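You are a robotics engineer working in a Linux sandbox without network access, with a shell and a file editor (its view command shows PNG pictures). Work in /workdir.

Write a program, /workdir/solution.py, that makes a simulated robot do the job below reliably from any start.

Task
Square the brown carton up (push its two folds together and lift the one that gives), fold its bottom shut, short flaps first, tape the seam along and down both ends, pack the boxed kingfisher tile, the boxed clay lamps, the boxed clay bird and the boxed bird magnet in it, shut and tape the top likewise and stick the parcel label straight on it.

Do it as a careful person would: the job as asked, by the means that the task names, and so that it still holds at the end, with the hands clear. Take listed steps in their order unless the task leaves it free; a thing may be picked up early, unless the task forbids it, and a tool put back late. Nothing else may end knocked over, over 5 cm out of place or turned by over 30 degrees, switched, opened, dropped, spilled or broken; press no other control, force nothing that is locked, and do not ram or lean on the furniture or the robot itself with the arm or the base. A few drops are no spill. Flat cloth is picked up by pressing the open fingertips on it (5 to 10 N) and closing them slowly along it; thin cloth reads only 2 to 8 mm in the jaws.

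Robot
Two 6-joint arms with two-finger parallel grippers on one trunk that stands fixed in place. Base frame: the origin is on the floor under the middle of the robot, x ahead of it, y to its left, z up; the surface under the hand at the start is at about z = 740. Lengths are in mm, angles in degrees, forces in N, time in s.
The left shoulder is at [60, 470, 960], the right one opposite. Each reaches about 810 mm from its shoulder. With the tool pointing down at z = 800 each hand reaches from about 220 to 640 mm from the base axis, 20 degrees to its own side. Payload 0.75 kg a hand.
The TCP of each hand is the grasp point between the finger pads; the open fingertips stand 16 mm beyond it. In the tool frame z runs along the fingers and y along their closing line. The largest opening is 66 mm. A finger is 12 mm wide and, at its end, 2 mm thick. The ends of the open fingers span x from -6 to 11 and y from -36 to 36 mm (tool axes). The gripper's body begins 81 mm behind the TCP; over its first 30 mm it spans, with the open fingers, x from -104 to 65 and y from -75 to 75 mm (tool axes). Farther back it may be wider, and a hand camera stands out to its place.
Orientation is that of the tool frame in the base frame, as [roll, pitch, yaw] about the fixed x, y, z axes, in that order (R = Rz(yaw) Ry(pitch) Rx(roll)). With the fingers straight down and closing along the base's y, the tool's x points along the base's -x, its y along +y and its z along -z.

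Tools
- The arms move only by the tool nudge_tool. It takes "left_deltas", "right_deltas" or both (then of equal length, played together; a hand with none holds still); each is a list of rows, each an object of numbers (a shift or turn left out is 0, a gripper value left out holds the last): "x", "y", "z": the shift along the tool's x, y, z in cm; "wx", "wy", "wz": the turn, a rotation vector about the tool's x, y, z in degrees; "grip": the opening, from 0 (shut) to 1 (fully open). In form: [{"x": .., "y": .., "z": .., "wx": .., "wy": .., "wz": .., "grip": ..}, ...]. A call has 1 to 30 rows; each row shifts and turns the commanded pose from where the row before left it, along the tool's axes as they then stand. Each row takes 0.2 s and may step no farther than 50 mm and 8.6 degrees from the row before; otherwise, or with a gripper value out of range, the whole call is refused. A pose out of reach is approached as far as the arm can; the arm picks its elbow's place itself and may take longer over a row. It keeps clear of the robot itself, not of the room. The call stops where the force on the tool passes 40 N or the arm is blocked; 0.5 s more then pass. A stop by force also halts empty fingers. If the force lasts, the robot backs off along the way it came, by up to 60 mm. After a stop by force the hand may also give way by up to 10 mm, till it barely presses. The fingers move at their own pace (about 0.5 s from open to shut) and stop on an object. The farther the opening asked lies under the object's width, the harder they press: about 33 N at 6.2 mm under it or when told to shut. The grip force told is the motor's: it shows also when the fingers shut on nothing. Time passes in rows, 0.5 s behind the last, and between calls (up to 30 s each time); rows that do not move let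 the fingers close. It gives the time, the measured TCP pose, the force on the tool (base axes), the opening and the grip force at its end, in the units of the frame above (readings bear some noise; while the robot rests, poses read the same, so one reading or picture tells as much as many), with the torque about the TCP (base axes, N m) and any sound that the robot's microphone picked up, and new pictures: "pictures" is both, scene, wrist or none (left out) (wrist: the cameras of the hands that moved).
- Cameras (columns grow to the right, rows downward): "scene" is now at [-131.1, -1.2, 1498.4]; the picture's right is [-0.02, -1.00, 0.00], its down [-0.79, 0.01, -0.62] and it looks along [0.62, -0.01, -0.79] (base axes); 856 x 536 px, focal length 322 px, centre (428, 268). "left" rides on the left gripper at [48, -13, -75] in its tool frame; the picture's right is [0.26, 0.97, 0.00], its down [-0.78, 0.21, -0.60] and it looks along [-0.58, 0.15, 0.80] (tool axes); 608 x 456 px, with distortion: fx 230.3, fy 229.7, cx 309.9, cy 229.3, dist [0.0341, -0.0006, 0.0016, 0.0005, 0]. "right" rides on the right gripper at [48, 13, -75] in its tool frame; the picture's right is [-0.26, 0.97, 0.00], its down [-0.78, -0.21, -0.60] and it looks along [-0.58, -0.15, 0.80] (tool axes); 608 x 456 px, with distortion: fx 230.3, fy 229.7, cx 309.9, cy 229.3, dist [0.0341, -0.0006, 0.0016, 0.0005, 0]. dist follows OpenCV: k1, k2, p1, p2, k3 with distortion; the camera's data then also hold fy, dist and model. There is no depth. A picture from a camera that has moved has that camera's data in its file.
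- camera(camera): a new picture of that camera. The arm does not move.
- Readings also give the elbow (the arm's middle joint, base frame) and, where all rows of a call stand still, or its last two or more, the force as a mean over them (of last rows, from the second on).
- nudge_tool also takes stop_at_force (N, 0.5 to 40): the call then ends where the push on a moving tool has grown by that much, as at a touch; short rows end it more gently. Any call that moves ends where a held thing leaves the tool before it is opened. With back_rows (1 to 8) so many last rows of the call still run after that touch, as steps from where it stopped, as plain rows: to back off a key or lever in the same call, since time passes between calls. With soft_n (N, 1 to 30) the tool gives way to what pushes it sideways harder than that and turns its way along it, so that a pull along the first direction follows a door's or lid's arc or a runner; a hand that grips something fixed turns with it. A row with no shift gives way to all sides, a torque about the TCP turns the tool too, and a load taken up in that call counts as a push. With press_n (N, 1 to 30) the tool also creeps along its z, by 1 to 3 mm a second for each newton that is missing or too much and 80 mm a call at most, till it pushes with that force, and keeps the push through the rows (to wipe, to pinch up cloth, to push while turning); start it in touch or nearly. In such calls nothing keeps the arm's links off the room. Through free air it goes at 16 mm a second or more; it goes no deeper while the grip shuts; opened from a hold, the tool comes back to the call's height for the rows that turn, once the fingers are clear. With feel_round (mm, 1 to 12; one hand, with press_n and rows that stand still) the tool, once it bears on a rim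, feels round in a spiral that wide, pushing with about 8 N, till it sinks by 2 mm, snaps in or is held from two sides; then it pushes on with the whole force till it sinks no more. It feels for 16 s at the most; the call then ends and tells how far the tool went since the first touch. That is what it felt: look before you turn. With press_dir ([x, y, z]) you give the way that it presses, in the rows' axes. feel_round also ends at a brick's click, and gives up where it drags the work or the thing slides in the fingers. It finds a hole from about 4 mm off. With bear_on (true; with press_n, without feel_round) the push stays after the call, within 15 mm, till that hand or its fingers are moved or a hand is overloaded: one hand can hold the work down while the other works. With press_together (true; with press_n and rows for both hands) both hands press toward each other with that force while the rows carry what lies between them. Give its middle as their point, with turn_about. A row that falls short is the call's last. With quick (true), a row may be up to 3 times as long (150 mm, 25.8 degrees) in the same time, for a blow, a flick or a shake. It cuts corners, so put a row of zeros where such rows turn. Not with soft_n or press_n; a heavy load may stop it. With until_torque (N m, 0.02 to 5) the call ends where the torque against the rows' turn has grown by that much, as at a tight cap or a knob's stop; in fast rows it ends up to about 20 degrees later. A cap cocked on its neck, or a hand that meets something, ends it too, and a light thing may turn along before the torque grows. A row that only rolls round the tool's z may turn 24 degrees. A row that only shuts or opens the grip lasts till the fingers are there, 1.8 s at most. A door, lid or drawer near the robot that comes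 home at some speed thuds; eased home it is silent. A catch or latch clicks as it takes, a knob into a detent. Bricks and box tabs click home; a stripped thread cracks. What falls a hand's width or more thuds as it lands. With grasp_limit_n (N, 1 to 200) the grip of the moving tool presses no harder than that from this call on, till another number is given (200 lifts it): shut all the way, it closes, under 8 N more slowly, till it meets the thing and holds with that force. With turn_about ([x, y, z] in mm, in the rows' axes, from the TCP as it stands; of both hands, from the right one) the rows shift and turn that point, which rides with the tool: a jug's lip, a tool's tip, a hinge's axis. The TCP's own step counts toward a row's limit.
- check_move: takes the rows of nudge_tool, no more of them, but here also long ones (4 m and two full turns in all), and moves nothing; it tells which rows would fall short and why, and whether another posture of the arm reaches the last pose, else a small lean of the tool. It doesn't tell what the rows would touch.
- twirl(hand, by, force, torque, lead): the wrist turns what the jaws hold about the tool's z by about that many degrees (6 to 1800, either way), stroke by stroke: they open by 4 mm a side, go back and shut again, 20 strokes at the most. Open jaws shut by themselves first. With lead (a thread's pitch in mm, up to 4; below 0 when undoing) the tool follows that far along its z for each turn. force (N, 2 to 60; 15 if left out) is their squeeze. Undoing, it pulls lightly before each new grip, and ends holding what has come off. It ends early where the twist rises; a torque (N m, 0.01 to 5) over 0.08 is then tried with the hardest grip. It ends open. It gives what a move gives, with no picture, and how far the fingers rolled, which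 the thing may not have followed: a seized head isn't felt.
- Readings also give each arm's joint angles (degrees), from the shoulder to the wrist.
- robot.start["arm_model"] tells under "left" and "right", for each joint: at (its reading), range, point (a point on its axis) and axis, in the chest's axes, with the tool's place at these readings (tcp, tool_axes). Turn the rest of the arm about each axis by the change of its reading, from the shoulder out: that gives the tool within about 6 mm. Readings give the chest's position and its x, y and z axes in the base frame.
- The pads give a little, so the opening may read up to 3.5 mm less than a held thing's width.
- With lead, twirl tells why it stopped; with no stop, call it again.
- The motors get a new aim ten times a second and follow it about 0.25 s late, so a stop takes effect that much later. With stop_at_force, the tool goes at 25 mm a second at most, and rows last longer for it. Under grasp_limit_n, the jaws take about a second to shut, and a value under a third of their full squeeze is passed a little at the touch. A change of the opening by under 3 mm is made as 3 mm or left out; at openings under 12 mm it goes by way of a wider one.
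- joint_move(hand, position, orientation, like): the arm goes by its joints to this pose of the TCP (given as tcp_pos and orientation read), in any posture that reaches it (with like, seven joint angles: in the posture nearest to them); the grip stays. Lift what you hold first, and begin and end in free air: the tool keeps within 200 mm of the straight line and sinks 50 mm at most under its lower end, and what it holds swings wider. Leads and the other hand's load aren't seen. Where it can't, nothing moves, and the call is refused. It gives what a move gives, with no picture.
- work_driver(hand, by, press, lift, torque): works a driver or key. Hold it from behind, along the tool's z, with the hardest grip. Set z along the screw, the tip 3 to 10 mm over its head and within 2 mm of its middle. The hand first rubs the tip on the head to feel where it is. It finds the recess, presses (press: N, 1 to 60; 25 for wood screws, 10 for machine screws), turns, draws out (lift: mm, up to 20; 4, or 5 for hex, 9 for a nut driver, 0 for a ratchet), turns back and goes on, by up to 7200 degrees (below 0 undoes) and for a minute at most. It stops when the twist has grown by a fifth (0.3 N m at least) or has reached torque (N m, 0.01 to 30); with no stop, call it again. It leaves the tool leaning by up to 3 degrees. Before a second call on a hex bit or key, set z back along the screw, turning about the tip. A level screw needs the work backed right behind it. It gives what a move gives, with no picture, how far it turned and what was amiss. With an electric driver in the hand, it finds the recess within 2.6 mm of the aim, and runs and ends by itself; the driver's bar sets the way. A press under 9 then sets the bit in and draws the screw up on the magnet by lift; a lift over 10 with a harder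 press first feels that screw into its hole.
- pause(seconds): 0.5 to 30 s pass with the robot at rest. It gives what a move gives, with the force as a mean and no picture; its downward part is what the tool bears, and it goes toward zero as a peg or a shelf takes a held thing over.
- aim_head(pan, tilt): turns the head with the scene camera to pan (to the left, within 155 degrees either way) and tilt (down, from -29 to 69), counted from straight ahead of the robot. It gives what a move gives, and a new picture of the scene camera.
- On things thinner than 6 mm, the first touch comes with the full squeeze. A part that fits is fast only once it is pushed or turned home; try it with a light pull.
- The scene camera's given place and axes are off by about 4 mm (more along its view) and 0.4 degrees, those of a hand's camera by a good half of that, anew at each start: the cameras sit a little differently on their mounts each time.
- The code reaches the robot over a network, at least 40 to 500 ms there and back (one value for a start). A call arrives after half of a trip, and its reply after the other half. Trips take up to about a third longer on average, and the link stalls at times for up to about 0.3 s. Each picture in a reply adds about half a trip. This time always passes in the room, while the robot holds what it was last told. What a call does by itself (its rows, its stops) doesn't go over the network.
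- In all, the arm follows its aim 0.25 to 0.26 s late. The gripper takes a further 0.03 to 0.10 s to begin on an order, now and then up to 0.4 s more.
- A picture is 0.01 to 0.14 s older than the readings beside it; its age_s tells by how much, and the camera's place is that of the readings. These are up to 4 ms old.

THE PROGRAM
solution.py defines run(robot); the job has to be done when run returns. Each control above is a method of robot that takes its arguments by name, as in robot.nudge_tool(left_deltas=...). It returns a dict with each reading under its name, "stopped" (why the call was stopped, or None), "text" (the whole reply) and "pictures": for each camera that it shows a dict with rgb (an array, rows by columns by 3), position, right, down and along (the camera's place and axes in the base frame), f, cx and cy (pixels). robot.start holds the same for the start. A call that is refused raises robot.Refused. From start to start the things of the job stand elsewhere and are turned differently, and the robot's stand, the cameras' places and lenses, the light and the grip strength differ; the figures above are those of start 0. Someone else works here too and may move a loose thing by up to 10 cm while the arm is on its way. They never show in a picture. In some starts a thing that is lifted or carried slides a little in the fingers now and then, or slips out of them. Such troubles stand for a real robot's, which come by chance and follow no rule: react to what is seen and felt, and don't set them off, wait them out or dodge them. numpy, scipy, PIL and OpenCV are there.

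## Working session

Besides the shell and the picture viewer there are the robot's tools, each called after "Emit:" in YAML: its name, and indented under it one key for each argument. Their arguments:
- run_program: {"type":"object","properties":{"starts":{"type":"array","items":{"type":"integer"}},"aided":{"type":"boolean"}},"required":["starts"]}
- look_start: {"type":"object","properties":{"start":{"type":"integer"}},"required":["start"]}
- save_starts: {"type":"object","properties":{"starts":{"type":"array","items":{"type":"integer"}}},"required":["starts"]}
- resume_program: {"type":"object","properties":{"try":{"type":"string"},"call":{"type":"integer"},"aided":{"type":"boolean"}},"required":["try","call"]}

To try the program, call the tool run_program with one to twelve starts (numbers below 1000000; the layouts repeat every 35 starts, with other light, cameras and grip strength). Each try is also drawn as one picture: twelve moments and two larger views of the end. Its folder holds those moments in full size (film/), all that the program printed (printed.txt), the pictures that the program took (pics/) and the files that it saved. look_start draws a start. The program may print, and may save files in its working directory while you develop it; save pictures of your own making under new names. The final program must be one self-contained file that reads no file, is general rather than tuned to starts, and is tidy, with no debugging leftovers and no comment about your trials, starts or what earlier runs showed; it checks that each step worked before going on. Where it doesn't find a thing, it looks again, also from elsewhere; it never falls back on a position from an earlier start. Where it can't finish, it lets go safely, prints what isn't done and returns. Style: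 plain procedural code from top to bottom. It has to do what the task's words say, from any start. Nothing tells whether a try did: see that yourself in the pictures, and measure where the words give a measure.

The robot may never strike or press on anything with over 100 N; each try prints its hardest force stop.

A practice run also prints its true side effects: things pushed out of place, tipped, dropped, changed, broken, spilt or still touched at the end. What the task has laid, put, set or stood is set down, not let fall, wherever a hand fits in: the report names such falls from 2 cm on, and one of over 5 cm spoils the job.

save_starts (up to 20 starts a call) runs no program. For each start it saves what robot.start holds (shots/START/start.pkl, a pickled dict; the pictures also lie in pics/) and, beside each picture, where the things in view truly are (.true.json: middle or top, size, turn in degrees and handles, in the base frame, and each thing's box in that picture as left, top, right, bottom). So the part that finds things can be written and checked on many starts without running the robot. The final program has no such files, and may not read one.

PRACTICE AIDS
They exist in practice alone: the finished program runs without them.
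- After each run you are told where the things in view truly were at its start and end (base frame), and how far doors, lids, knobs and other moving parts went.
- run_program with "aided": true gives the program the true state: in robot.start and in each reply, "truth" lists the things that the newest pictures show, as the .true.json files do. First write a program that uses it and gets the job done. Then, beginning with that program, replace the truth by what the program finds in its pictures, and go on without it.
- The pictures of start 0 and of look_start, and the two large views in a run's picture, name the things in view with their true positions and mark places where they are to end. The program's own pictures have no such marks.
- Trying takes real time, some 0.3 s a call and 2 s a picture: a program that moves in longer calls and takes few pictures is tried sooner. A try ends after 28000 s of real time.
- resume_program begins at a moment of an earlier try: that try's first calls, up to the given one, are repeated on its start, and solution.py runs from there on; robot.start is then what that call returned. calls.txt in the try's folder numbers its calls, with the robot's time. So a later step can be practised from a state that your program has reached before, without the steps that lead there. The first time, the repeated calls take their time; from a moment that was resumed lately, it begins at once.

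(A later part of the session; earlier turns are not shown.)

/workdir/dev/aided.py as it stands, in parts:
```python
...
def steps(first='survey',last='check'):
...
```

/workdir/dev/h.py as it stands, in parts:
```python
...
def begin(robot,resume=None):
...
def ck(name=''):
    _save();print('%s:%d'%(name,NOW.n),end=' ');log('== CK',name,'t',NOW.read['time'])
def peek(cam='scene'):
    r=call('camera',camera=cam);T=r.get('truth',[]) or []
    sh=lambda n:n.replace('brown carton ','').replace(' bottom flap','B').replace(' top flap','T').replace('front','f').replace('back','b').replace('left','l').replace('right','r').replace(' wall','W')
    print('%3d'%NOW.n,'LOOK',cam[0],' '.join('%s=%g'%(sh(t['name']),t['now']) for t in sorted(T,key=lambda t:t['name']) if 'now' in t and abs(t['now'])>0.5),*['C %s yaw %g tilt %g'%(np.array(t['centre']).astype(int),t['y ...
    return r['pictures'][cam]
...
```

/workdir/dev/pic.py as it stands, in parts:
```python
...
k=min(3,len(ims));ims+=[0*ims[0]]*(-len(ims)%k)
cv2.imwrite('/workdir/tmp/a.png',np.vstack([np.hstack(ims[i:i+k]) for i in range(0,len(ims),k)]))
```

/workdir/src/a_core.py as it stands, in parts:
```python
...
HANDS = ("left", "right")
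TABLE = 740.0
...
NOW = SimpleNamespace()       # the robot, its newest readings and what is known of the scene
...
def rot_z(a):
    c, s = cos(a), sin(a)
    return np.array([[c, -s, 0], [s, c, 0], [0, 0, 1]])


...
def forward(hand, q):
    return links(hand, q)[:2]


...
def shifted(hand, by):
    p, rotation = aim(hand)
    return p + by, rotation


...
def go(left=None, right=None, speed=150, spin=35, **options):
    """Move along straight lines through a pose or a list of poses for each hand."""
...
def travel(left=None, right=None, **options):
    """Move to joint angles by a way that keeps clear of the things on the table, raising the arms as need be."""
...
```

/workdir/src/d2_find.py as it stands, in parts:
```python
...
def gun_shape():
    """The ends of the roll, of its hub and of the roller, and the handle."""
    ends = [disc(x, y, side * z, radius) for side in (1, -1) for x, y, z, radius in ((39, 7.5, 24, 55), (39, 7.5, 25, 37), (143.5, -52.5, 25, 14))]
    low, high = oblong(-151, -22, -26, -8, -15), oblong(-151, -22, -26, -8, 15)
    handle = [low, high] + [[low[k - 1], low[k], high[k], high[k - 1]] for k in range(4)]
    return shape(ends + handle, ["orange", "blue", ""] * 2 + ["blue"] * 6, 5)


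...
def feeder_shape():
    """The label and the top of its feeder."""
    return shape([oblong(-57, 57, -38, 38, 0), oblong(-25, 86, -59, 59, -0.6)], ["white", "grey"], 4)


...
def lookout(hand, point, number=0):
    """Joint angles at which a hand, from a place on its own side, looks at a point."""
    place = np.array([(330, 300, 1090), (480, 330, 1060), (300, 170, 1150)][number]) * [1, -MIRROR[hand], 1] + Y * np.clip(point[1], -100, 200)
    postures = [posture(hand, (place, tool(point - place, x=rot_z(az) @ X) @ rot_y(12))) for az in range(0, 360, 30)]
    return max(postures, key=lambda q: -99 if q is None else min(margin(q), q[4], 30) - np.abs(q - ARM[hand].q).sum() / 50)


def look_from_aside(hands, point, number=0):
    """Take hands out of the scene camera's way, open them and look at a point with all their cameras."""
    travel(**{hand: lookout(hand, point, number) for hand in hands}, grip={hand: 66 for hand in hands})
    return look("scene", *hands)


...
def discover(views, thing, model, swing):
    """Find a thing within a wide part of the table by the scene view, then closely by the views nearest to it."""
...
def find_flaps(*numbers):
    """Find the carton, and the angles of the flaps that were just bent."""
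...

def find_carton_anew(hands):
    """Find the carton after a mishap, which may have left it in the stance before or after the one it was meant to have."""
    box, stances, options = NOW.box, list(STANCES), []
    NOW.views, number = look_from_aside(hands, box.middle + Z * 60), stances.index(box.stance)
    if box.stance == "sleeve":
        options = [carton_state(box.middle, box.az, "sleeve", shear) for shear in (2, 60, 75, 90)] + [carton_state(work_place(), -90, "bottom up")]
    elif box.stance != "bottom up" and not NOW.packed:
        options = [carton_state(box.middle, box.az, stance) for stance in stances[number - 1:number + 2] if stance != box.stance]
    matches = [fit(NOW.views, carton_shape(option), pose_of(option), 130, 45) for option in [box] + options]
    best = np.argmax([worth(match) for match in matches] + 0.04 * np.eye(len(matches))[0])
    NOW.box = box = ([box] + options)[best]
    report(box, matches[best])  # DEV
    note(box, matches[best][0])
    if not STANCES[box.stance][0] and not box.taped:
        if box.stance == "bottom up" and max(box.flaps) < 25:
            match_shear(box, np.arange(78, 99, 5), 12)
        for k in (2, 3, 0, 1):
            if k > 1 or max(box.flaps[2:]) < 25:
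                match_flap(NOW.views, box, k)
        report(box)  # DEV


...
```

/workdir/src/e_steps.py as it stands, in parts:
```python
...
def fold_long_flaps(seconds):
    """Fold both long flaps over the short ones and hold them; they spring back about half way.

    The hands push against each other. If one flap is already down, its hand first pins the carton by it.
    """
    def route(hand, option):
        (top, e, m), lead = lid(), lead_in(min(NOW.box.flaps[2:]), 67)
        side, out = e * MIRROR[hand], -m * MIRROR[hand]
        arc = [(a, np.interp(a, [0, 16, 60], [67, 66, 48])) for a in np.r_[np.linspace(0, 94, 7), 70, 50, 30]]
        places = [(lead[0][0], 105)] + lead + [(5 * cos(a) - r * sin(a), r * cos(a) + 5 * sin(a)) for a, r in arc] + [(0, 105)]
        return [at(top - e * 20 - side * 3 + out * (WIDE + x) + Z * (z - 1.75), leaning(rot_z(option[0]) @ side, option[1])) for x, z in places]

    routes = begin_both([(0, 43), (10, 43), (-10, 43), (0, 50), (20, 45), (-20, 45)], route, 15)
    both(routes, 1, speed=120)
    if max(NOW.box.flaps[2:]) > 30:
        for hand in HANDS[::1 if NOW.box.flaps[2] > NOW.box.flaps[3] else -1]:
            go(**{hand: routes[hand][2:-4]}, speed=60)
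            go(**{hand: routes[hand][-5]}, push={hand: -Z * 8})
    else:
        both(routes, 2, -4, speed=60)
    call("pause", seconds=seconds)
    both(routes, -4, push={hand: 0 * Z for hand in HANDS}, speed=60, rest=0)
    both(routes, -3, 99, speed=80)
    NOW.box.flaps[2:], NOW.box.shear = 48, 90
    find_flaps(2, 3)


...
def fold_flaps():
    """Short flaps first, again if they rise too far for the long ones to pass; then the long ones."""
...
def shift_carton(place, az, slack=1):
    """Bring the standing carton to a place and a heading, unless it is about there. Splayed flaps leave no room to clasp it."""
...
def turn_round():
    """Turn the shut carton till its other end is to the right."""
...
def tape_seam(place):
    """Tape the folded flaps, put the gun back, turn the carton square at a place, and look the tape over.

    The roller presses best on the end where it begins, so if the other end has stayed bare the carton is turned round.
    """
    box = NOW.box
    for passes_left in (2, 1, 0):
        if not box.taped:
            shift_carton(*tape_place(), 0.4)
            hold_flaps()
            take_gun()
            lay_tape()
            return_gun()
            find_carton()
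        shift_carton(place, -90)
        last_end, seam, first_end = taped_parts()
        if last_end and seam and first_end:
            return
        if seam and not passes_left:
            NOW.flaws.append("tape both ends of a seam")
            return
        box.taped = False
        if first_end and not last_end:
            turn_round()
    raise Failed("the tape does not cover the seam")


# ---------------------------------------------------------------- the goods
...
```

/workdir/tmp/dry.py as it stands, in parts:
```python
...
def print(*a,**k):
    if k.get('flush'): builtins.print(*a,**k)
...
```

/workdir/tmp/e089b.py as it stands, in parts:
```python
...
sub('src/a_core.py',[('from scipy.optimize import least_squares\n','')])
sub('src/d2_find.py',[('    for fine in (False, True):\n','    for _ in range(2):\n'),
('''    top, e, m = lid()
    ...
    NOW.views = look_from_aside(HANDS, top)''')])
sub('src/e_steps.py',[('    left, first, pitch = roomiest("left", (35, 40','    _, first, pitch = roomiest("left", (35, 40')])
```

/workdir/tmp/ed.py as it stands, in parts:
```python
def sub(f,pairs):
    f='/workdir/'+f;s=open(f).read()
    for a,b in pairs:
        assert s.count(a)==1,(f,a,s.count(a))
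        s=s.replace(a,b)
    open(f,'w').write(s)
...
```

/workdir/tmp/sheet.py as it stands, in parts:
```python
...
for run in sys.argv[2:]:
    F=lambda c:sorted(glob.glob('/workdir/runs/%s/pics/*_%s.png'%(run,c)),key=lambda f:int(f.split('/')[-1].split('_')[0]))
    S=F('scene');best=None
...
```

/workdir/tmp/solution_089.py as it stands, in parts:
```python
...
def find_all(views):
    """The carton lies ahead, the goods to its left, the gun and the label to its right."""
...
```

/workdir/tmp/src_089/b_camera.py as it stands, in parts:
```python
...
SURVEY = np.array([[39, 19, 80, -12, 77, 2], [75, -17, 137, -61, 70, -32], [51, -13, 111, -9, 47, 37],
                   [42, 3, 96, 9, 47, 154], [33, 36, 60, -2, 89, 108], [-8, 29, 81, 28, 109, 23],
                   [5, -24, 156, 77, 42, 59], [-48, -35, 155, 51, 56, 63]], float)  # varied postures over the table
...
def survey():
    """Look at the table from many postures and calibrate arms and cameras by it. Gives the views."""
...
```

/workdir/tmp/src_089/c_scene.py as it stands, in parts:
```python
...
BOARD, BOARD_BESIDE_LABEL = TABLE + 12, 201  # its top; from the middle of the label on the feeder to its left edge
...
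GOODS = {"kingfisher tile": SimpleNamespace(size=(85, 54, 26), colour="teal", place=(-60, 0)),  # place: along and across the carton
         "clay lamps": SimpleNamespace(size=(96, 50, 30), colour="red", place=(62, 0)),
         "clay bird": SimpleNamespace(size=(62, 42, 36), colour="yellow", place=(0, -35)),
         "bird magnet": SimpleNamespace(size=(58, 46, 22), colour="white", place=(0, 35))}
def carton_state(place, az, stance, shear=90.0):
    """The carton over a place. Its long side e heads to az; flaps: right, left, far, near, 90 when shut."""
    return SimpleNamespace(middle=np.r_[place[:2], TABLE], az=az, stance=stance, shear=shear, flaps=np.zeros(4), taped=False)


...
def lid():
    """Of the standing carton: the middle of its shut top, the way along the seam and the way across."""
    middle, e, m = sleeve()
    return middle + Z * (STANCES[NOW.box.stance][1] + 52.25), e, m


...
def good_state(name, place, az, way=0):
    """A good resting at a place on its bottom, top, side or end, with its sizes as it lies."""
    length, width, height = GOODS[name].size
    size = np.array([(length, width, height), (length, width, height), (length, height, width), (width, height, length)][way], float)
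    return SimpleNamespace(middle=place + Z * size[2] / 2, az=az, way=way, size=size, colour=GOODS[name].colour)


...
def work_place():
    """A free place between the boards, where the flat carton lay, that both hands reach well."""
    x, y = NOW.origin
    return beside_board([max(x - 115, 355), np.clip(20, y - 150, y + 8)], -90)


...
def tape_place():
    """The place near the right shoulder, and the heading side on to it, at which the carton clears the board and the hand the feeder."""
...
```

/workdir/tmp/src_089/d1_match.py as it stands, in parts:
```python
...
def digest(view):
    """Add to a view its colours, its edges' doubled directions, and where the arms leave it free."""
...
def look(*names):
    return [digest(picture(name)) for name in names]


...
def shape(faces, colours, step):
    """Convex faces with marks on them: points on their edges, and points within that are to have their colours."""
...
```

```bash
cd /workdir && cat > tmp/fp.py <<'E'
# usage: fp.py run n:cam[:x0,y0,w] ... -> tmp/a.png  (pictures of a run of the final build; n = picture number)
import sys,glob,cv2,numpy as np
run=sys.argv[1];ims=[]
for a in sys.argv[2:]:
    if ':' not in a: run=a;continue
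    n,cam,*c=a.split(':');F=glob.glob('/workdir/runs/%s/pics/*_%s.png'%(run,{'s':'scene','l':'left','r':'right'}[cam]))
    num=lambda f:int(f.split('/')[-1].split('_')[0])
    f=min(F,key=lambda f:abs(num(f)-int(n)));im=cv2.imread(f)
    if cam=='s' or c:
        x0,y0,w=map(int,c[0].split(',')) if c else (290,90,340);im=im[y0:y0+w*3//4,x0:x0+w]
    im=cv2.resize(im,(440,330),interpolation=cv2.INTER_AREA if im.shape[1]>440 else cv2.INTER_CUBIC);cv2.putText(im,str(num(f)),(4,18),0,.6,(255,0,255),2);ims.append(im)
k=min(3,len(ims));ims+=[0*ims[0]]*(-len(ims)%k)
cv2.imwrite('/workdir/tmp/a.png',np.vstack([np.hstack(ims[i:i+k]) for i in range(0,len(ims),k)]))
E
ls runs/090_start1012/pics | grep scene.png | sed 's/_.*//' | sort -n | tr '\n' ' '; echo; grep camera runs/090_start1012/calls.txt | sed -n '195,260p' | awk '{printf $1" "}'
```

```text
000 001 032 033 037 069 076 089 108 113 123 127 138 143 153 157 162 171 186 190 206 215 221 250 257 261 270 274 278 282 291 295 301 310 314 318 327 331 336 344 349 357 362 375 384 389 403 414 418 422 438 442 447 458 469 473 480 491 494 502 506 515 520 529 533 538 547 561 568 575 579 594 603 614 623 629 655 662 667 676 680 684 688 692 701 705 709 718 721 735 742 749 756 761 776 787 798 807 813 838 845 850 859 863 867 871 875 879 883 887 891 898 902 911 915 920 929 932 945 952 956 969 978 984 1012 1021 1025 1034 1038 1042 1046 1050 1056 1062 1068 1074 1083 1087 1091 1100 1103 1116 1120 1135 1144 1150 1176 1183 1188 1197 1201 1205 1209 1213 1219 1228 1232 1240 1249 1253 1257 1266 1269 1282 1286 1290 1298 1311 1318 1325 1329 1344 1353 1362 1371 1377 1402 1409 1414 1423 1427 1431 1435 1439 1445 1454 1458 1466 1475 1479 1483 1492 1495 1508 1515 1519 1534 1545 1554 1563 1569 1595 1602 1607 1616 1620 1624 1628 1632 1641 1645 1649 1658 1661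 1675 1679 1693 1702 1708 1732 1739 1744 1753 1757 1761 1765 1774 1778 1787 1791 1796 1805 1808 1822 1826 1839 1848 1854 1878 1885 1892 1901 1905 1911 1915 1919 1923 1932 1936 1940 1949 1952 
518 531 532 533 538 539 540 545 546 547 549 550 551 564 565 566 573 574 575 584 585 586 593 594 595 599 600 601 625 626 627 632 633 634 637 638 639 646 647 648 650 651 652 654 655 656 658 659 660 662 663 664 671 672 673 675 676 677 679 680 681 688 689 691 692 705 
```

```bash
cd /workdir && python tmp/fp.py 090_start1012 561:s 579:s 594:s 603:s 614:s 623:s 629:s 655:s 667:s
```

```text
(no output)
```

View /workdir/tmp/a.png

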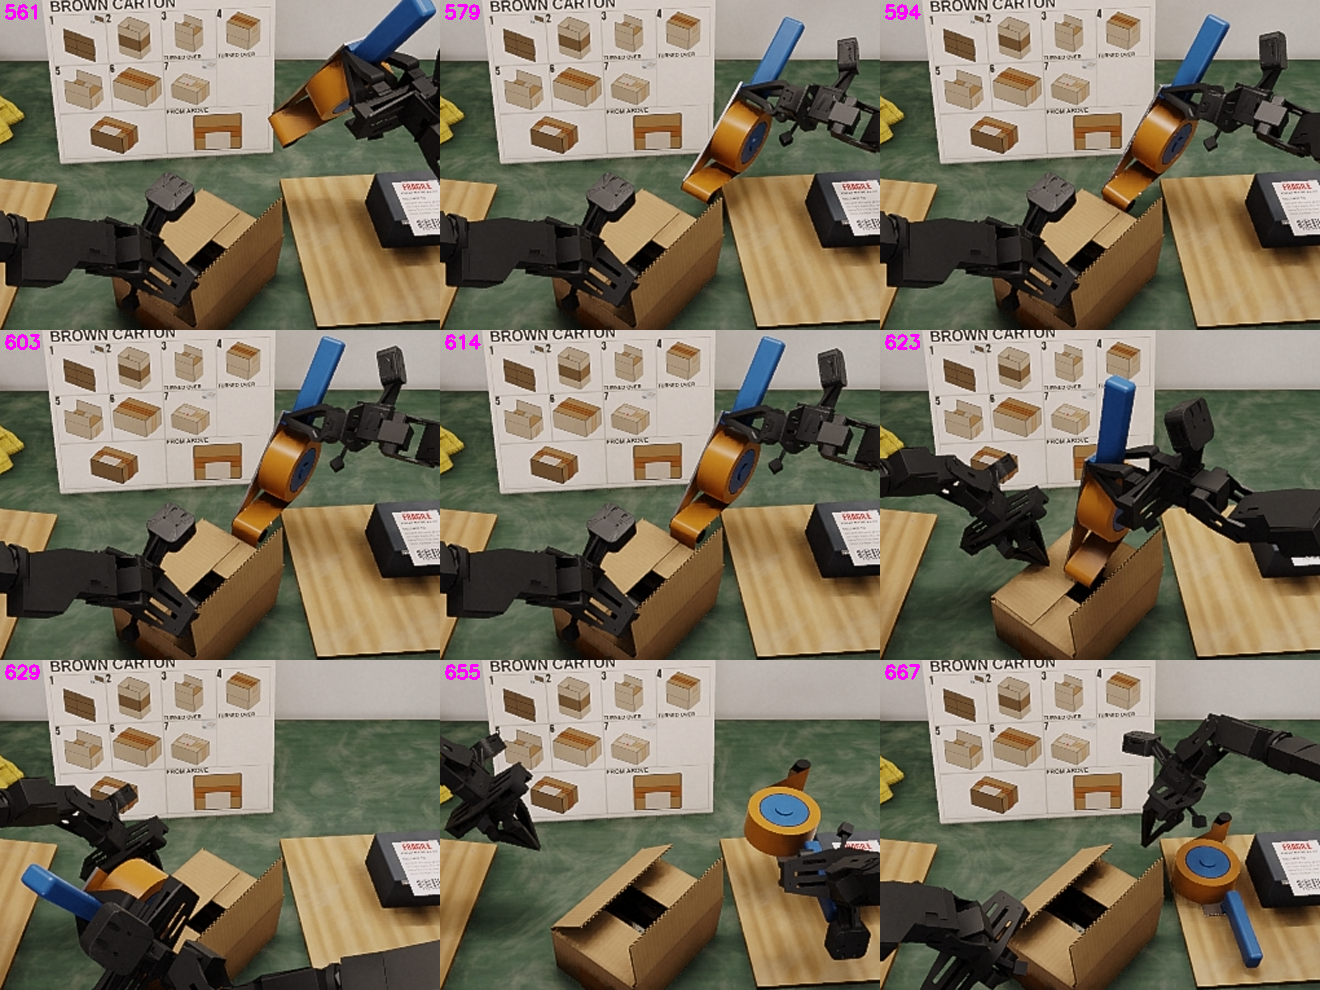

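```bash
cd /workdir && python tmp/fp.py 090_start1012 480:s 491:s 494:s 502:s 503:l 504:r 506:s 515:s 520:s 529:s 533:s 538:s
```

```text
(no output)
```

View /workdir/tmp/a.png

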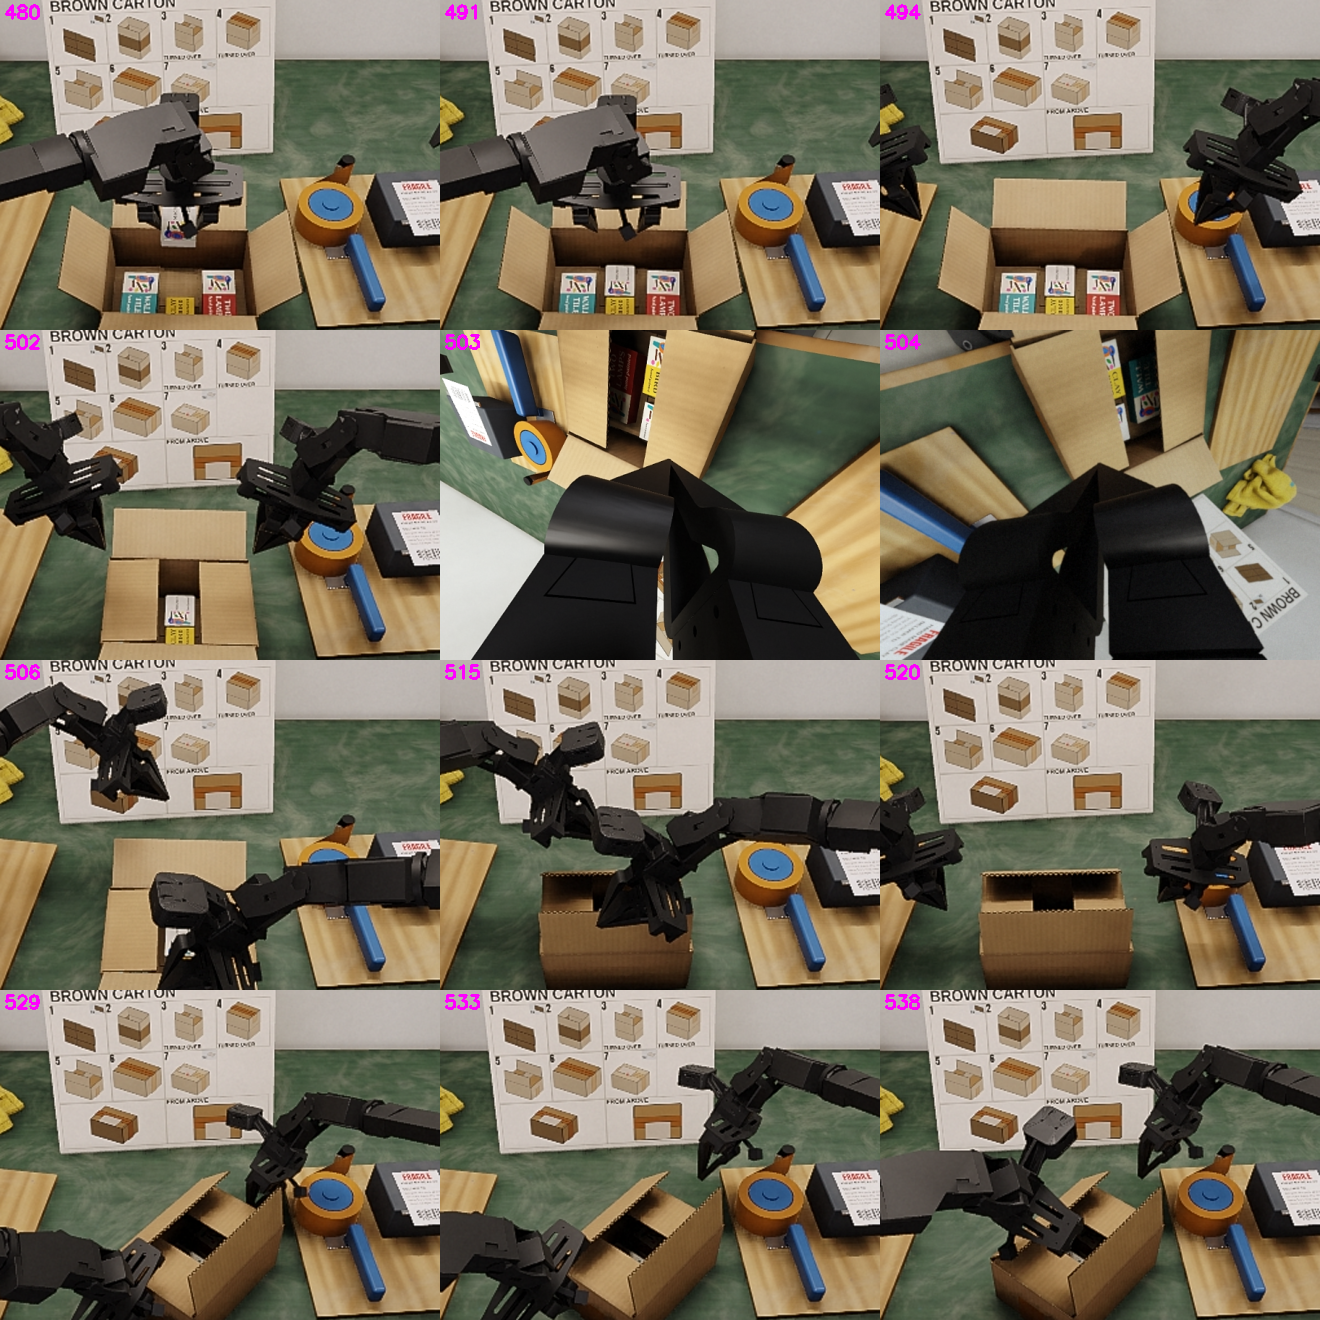

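```bash
cd /workdir && cat dev/aided.py dev/aided_tail.py | cut -c1-260; sed -n 1,162p src/b_camera.py | grep -n "^def \|\"\"\"" ; sed -n '/^def look(/,/^def /p;/^def survey/,$p' src/b_camera.py; cat tmp/ed.py tmp/alldry.sh
```

```text
exec(open('/workdir/dev/h.py').read());exec(open('/workdir/dev/rep.py').read())
import traceback
NAMES='survey stand foldB tapeB roll splay pack0 pack1 pack2 pack3 foldT tapeT label check'.split()
def steps(first='survey',last='check'):
    J=JOB;NOW.flaws=[]
    for n,(_,*step) in list(zip(NAMES,J))[NAMES.index(first):NAMES.index(last)+1]:
        try: attempt(*step)
        except Exception as x:
            print('FAILED in',n,'call',NOW.n,repr(x),[(a.name,a.lineno) for a in traceback.extract_tb(x.__traceback__)][-4:]);peek();return
        ck(n)
    print('FLAWS' if NOW.flaws else 'ALL OK',NOW.flaws)
12:def camera_pose(view, error):
13:    """Where a camera truly was, given its error on the mount and its arm's joint offsets."""
22:def picture(name):
23:    """A new picture, with its camera's lens and true pose."""
39:def distort(view, x, y):
46:def project(view, points):
47:    """The pixels of points; far outside the picture for points behind the camera."""
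53:def rays(view, pixels):
54:    """The lines of sight through pixels, in the camera's axes, at depth 1."""
62:def landmarks(views):
63:    """Spots that three or more views show: per sighting the view, the spot's number and the line of sight."""
96:def block_matrix(values, column, columns):
97:    """A sparse matrix that has each small block of values in rows of its own, at the block column given."""
102:def calibrate(views):
103:    """Find the joints' offsets and the cameras' errors that make all views agree (bundle adjustment)."""
149:def survey():
150:    """Look at the table from many postures and calibrate arms and cameras by it. Gives the views."""
def survey():
    """Look at the table from many postures and calibrate arms and cameras by it. Gives the views."""
    NOW.error = {name: np.zeros(len(doubt)) for name, doubt in CAMERA_DOUBT.items()}
    call("aim_head", pan=0, tilt=50)
    views = []
    for q in SURVEY:
        swing(q, q, rest=3)
        views += [picture(hand) for hand in HANDS]
    views.append(picture("scene"))
    calibrate(views)
    for hand in HANDS:
        ARM[hand].offset = NOW.error[hand][6:]
        ARM[hand].q = ARM[hand].q + ARM[hand].offset
    return views
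def sub(f,pairs):
    f='/workdir/'+f;s=open(f).read()
    for a,b in pairs:
        assert s.count(a)==1,(f,a,s.count(a))
        s=s.replace(a,b)
    open(f,'w').write(s)
def between(f,a,b):
    s=open('/workdir/'+f).read();i=s.index(a);return s[i:s.index(b,i)]
python3 tmp/dry.py $(seq 0 2 34) > tmp/d0.txt & python3 tmp/dry.py $(seq 1 2 34) > tmp/d1.txt; wait; cat tmp/d0.txt tmp/d1.txt | sed 's/\[[- 0-9.]*\]//2g' | sort -n  | cut -c1-170
```

```bash
cd /workdir && cat dev/h.py | cut -c1-300; sed -n 12,38p src/b_camera.py; sed -n '/^def look(/,/^def /p' src/*.py | head -20; sed -n '/^def carton_state/,/^def carton_faces/p;/^def lid/,/^def /p;/^def work_place/,/^def /p' src/c_scene.py; sed -n '/^def wake/,/^def /p' src/a_core.py
```

```text
# dev harness: loads src/*.py into this namespace, logs calls, saves state for resume
import glob as _g, pickle, os, sys, time, copy
for _f in sorted(_g.glob('/workdir/src/*.py')): exec(compile(open(_f).read(),_f,'exec'))
np.set_printoptions(precision=1,suppress=True,linewidth=220)
_call=call;_play=play
VERB=[False]
def _save():
    d={k:v for k,v in NOW.__dict__.items() if k not in('robot','views')}
    with open('states.pkl','ab') as f: pickle.dump((NOW.n,d,ARM),f)
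def call(name,**k):
    r=_call(name,**k);NOW.n+=1
    for t in r.get('truth',[]) or []: NOW.T[t['name']]=dict(t,n=NOW.n)
    NOW.read.pop('truth',None)
    if 'out of reach' in r['text']: print('%3d'%NOW.n,'SHORT',[l for l in r['text'].split('\n') if 'out of reach' in l])
    if 'sound' in r['text'].lower() and VERB[0]: print([l for l in r['text'].split('\n') if 'sound' in l.lower()])
    if r.get('stopped'): print('%3d'%NOW.n,'STOPPED',r['stopped'][:150])
    if name!='nudge_tool': _save()
    return r
def play(paths,**k):
    ok=_play(paths,**k);_save()
    if VERB[0]: print('%3d'%NOW.n,' | '.join('%s tip %s miss %s F %s g %.1f'%(h[0],where(h,ARM[h].push_at),miss(h,ARM[h].push_at),force(h),opening(h)) for h in paths))
    return ok
_jaws=jaws
def jaws(*a,**k):
    _jaws(*a,**k);_save()
def begin(robot,resume=None):
    wake(robot);NOW.n=0;NOW.T={t['name']:dict(t,n=0) for t in robot.start.get('truth',[]) or []}
    NOW.read.pop('truth',None);NOW.read.pop('arm_model',None)
    if resume:
        f=open('/workdir/runs/%s/states.pkl'%resume[0],'rb');got=None
        try:
            while True:
                d=pickle.load(f)
                if d[0]==resume[1]: got=d
        except EOFError: pass
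        NOW.__dict__.update(got[1]);ARM.update(got[2]);_save()
        for a in ARM.values(): a.__dict__.setdefault('holds',None)
        NOW.box.__dict__.setdefault('taped',False)
        if not hasattr(NOW,'board'): NOW.board=NOW.label.middle+rot_z(NOW.label.az)@Y*201,rot_z(NOW.label.az)
        for k,v in dict(edge_height=8.6,gun_place=None,packed={},flaws=[]).items(): NOW.__dict__.setdefault(k,v)
        for k,g in list(getattr(NOW,'goods',{}).items()):
            if not hasattr(g,'way'): NOW.goods[k]=good_state(k,np.r_[g.middle[:2],BOARD],g.az)
def ck(name=''):
    _save();print('%s:%d'%(name,NOW.n),end=' ');log('== CK',name,'t',NOW.read['time'])
def peek(cam='scene'):
    r=call('camera',camera=cam);T=r.get('truth',[]) or []
    sh=lambda n:n.replace('brown carton ','').replace(' bottom flap','B').replace(' top flap','T').replace('front','f').replace('back','b').replace('left','l').replace('right','r').replace(' wall','W')
    print('%3d'%NOW.n,'LOOK',cam[0],' '.join('%s=%g'%(sh(t['name']),t['now']) for t in sorted(T,key=lambda t:t['name']) if 'now' in t and abs(t['now'])>0.5),*['C %s yaw %g tilt %g'%(np.array(t['centre']).astype(int),t['yaw'],t['tilt']) for t in T if t['name']=='brown carton'])
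    return r['pictures'][cam]
def known(st):
    off={1:([-.17,-.18,.33,.58,-.76,-2.51],[-.28,.16,-.02,.76,-.75,1.62]),7:([.23,-.41,.49,.01,-2.1,-2.93],[-.73,.25,-.22,1.34,-.15,-.79])}[st]
    for h,o in zip(HANDS,off): ARM[h].offset=np.array(o);rebase(h)
def camera_pose(view, error):
    """Where a camera truly was, given its error on the mount and its arm's joint offsets."""
    p, rotation = view.mount
    p, rotation = p + rotation @ error[3:6], rotation @ turn(error[:3])
    if view.name == "scene":
        return p, rotation
    tcp, axes = forward(view.name, view.q + error[6:])
    return tcp + axes @ p, axes @ rotation


def picture(name):
    """A new picture, with its camera's lens and true pose."""
    data = call("camera", camera=name)["pictures"][name]
    u, _, v = np.linalg.svd(np.column_stack([data["right"], data["down"], data["along"]]))
    view = SimpleNamespace(name=name, rgb=np.ascontiguousarray(data["rgb"], np.uint8),
                           focal=np.array([data["f"], data.get("fy", data["f"])]),
                           middle=np.array([data["cx"], data["cy"]]), lens=np.array(data.get("dist", np.zeros(5)), float),
                           mount=(np.array(data["position"], float), u @ v),
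                           arms={hand: (joints(hand), opening(hand)) for hand in HANDS})
    if name in HANDS:
        view.q = joints(name) - ARM[name].offset
        tcp, axes = forward(name, view.q)
        view.mount = axes.T @ (view.mount[0] - tcp), axes.T @ view.mount[1]
    view.eye, view.axes = camera_pose(view, NOW.error[name])
    return view


def look(*names):
    return [digest(picture(name)) for name in names]


def sample(view, name, pixels, blur=0):
def carton_state(place, az, stance, shear=90.0):
    """The carton over a place. Its long side e heads to az; flaps: right, left, far, near, 90 when shut."""
    return SimpleNamespace(middle=np.r_[place[:2], TABLE], az=az, stance=stance, shear=shear, flaps=np.zeros(4), taped=False)


def sleeve():
    """Of the lying carton: the middle of the wall on the table, the way to its right and the way from the robot."""
    e = rot_z(NOW.box.az) @ X
    return NOW.box.middle, e, cross(Z, e)


def lid():
def lid():
    """Of the standing carton: the middle of its shut top, the way along the seam and the way across."""
    """Of the standing carton: the middle of its shut top, the way along the seam and the way across."""
    middle, e, m = sleeve()
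    middle, e, m = sleeve()
    return middle + Z * (STANCES[NOW.box.stance][1] + 52.25), e, m
    return middle + Z * (STANCES[NOW.box.stance][1] + 52.25), e, m




def carton_faces(box):
def carton_faces(box):
def work_place():
    """A free place between the boards, where the flat carton lay, that both hands reach well."""
    x, y = NOW.origin
    return beside_board([max(x - 115, 355), np.clip(20, y - 150, y + 8)], -90)


def roll_place():
def wake(robot):
    NOW.robot, NOW.read = robot, {key: value for key, value in robot.start.items() if key != "pictures"}
    for hand in HANDS:
        ARM[hand] = SimpleNamespace(offset=np.zeros(6), holds=None, load=0.0, load_at=np.zeros(3), push_at=TIP)
        rebase(hand)
```

```bash
cd /workdir && cat > tmp/e091.py <<'E'
from ed import *
sub('src/d2_find.py',[
('''def look_from_aside(hands, point, number=0):
    """Take hands out of the scene camera's way, open them and look at a point with all their cameras."""
    travel(**{hand: lookout(hand, point, number) for hand in hands}, grip={hand: 66 for hand in hands})
    return look("scene", *hands)
''','''def step_aside(hands, point, number=0):
    """Take hands out of the scene camera's way, open them and turn their cameras to a point."""
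    travel(**{hand: lookout(hand, point, number) for hand in hands}, grip={hand: 66 for hand in hands})


def look_from_aside(hands, point, number=0):
    step_aside(hands, point, number)
    return look("scene", *hands)
'''),
('''def find_carton_anew(hands):''','''def find_long_flaps():
    """The long flaps' angles show from the carton's ends, and only with no hand over it."""
    step_aside(HANDS, lid()[0])
    find_flaps(2, 3)


def find_carton_anew(hands):''')])
sub('src/e_steps.py',[
('''    NOW.box.flaps[2:], NOW.box.shear = 48, 90
    find_flaps(2, 3)
''','''    NOW.box.flaps[2:], NOW.box.shear = 48, 90
    find_long_flaps()
'''),
('''        if not box.taped:
            shift_carton(*tape_place(), 0.4)
''','''        if not box.taped:
            if min(box.flaps[2:]) < 35:
                shift_carton(work_place(), -90)
                fold_flaps()
            shift_carton(*tape_place(), 0.4)
'''),
('''        if first_end and not last_end:
            turn_round()
''','''        if first_end and not last_end:
            turn_round()
        if not seam:
            find_long_flaps()
''')])
E
(cd tmp && python e091.py) && cat > solution.py <<'E'
exec(open('/workdir/dev/aided.py').read())
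def run(robot):
    begin(robot)
    go(shifted("left",Z*90),shifted("right",Z*90))
    views=[digest(v) for v in survey()]
    x,y=NOW.origin=np.array([454,88.])
    NOW.box=carton_state([400,15],-90,'upright');NOW.box.flaps[:]=86,86,48,48
    NOW.edge_height,NOW.gun_place,NOW.goods=None,None,{}
    NOW.packed={n:good_state(n,np.array([400,15,TABLE]),0) for n in GOODS}
    NOW.gun=SimpleNamespace(middle=np.array([x,y-350,BOARD+29]),az=0);NOW.label=SimpleNamespace(middle=np.array([x,y-480,BOARD+75]),az=0)
    discover(views,NOW.gun,gun_shape(),45);discover(views,NOW.label,feeder_shape(),45)
    NOW.board=NOW.label.middle+rot_z(NOW.label.az)@Y*BOARD_BESIDE_LABEL,rot_z(NOW.label.az)
    find_long_flaps();print('measured',NOW.box.flaps);peek();ck('seen')
    NOW.box.flaps[2:]=48
    steps('tapeT')
E
python - <<'E'
exec(open('/workdir/dev/h.py').read())
for q in SURVEY: print([forward(h,np.array(q,float))[0].round() for h in HANDS])
E
sed -n '478,490p' runs/090_start1012/calls.txt | tr '\n' ';'
```

```text
[array([447., 209., 982.]), array([ 447., -209.,  982.])]
[array([ 281.,  278., 1001.]), array([ 281., -278., 1001.])]
[array([ 331.,  172., 1062.]), array([ 331., -172., 1062.])]
[array([ 404.,  130., 1046.]), array([ 404., -130., 1046.])]
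[array([488., 201., 938.]), array([ 488., -201.,  938.])]
[array([430., 433., 956.]), array([ 430., -433.,  956.])]
[array([293., 319., 936.]), array([ 293., -319.,  936.])]
[array([277., 519., 944.]), array([ 277., -519.,  944.])]
478 817.7 s camera;479 821.0 s nudge_tool;480 822.8 s nudge_tool;481 828.1 s nudge_tool;482 838.7 s pause;483 839.7 s nudge_tool;484 842.3 s nudge_tool;485 842.3 s camera;486 842.5 s camera;487 842.6 s camera;488 848.5 s nudge_tool;489 850.1 s nudge_tool;490 850.1 s camera;
```

Emit:
resume_program:
  try: "090_start1012"
  call: 487
  aided: true

```text
start 1012: the program crashed; ended at 878 s after 29 calls; force stops 0; side effects: none; picture: runs/091_start1012/film.png
truly, at the start (base frame, mm): brown carton middle [454.0, 88.0, 742.0], turned -97.0 degrees; boxed kingfisher tile middle [595.0, 258.0, 765.0], turned -110.0 degrees; brown carton inside top [410.0, 94.0, 818.0], turned -97.0 degrees; boxed clay lamps middle [595.0, 420.0, 767.0], turned -29.0 degrees; boxed clay bird middle [480.0, 435.0, 770.0], turned -140.0 degrees; boxed bird magnet middle [345.0, 452.0, 763.0], turned -25.0 degrees; parcel label middle [486.0, -397.0, 827.0], turned -86.0 degrees; brown carton back bottom flap middle [348.0, -50.0, 751.0], turned to 0.0 degrees (shut 90.0, open 0.0); brown carton back wall middle [436.0, -60.0, 751.0], turned to 178.0 degrees (shut 90.0, open 0.0); brown carton front bottom flap middle [366.0, 99.0, 742.0], turned to 0.0 degrees (shut 90.0, open 0.0); brown carton left bottom flap middle [373.0, 129.0, 748.0], turned to 0.0 degrees (shut 90.0, open 0.0); order ware board middle [476.0, 389.0, 746.0], turned -98.0 degrees; brown carton back top flap middle [524.0, -71.0, 751.0], turned to 0.0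 degrees (shut 90.0, open 0.0); brown carton left wall middle [458.0, 118.0, 748.0], turned to 2.0 degrees (shut 90.0, open 0.0); brown carton front top flap middle [542.0, 78.0, 742.0], turned to 0.0 degrees (shut 90.0, open 0.0); brown carton left top flap middle [542.0, 108.0, 748.0], turned to 0.0 degrees (shut 90.0, open 0.0)
truly, at the end (base frame, mm): brown carton middle [464.0, 17.0, 792.0], turned -88.0 degrees; boxed bird magnet middle [422.0, 13.0, 755.0], turned 2.0 degrees; parcel label middle [486.0, -397.0, 827.0], turned -86.0 degrees; order ware board middle [476.0, 389.0, 746.0], turned -98.0 degrees; label feeder middle [512.0, -395.0, 789.0], turned -86.0 degrees; packing ware board middle [477.0, -331.0, 746.0], turned -86.0 degrees; blue tape gun middle [476.0, -264.0, 781.0], turned 5.0 degrees; brown carton left wall middle [385.0, 119.0, 792.0], turned to 88.0 degrees (shut 90.0, open 0.0)
truly, parts that move: brown carton back bottom flap turns from 90 (shut) to 0 (open) degrees: 0 at the start, -2.1 to 90.3 on the way, 90.1 at the end; brown carton back wall turns from 90 (shut) to 0 (open) degrees: 178 at the start, 45 to 178 on the way, 92 at the end; brown carton front bottom flap turns from 90 (shut) to 0 (open) degrees: 0 at the start, 0 to 90.3 on the way, 90.1 at the end; brown carton left bottom flap turns from 90 (shut) to 0 (open) degrees: 0 at the start, -1.3 to 146.3 on the way, 89.8 at the end; brown carton back top flap turns from 90 (shut) to 0 (open) degrees: 0 at the start, -107.5 to 56.2 on the way, 11.8 at the end; brown carton left wall turns from 90 (shut) to 0 (open) degrees: 2 at the start, 2 to 135 on the way, 88 at the end; brown carton front top flap turns from 90 (shut) to 0 (open) degrees: 0 at the start,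 -101.2 to 86.2 on the way, 44.5 at the end; brown carton left top flap turns from 90 (shut) to 0 (open) degrees: 0 at the start, -77.3 to 146.4 on the way, 88.7 at the end
Traceback (most recent call last):
  File "solution.py", line 11, in run
    discover(views,NOW.gun,gun_shape(),45);discover(views,NOW.label,feeder_shape(),45)
    ~~~~~~~~^^^^^^^^^^^^^^^^^^^^^^^^^^^^^^
  File "/workdir/src/d2_find.py", line 98, in discover
    report(thing, match)  # DEV
    ~~~~~~^^^^^^^^^^^^^^
  File "<string>", line 13, in report
IndexError: list index out of range
```

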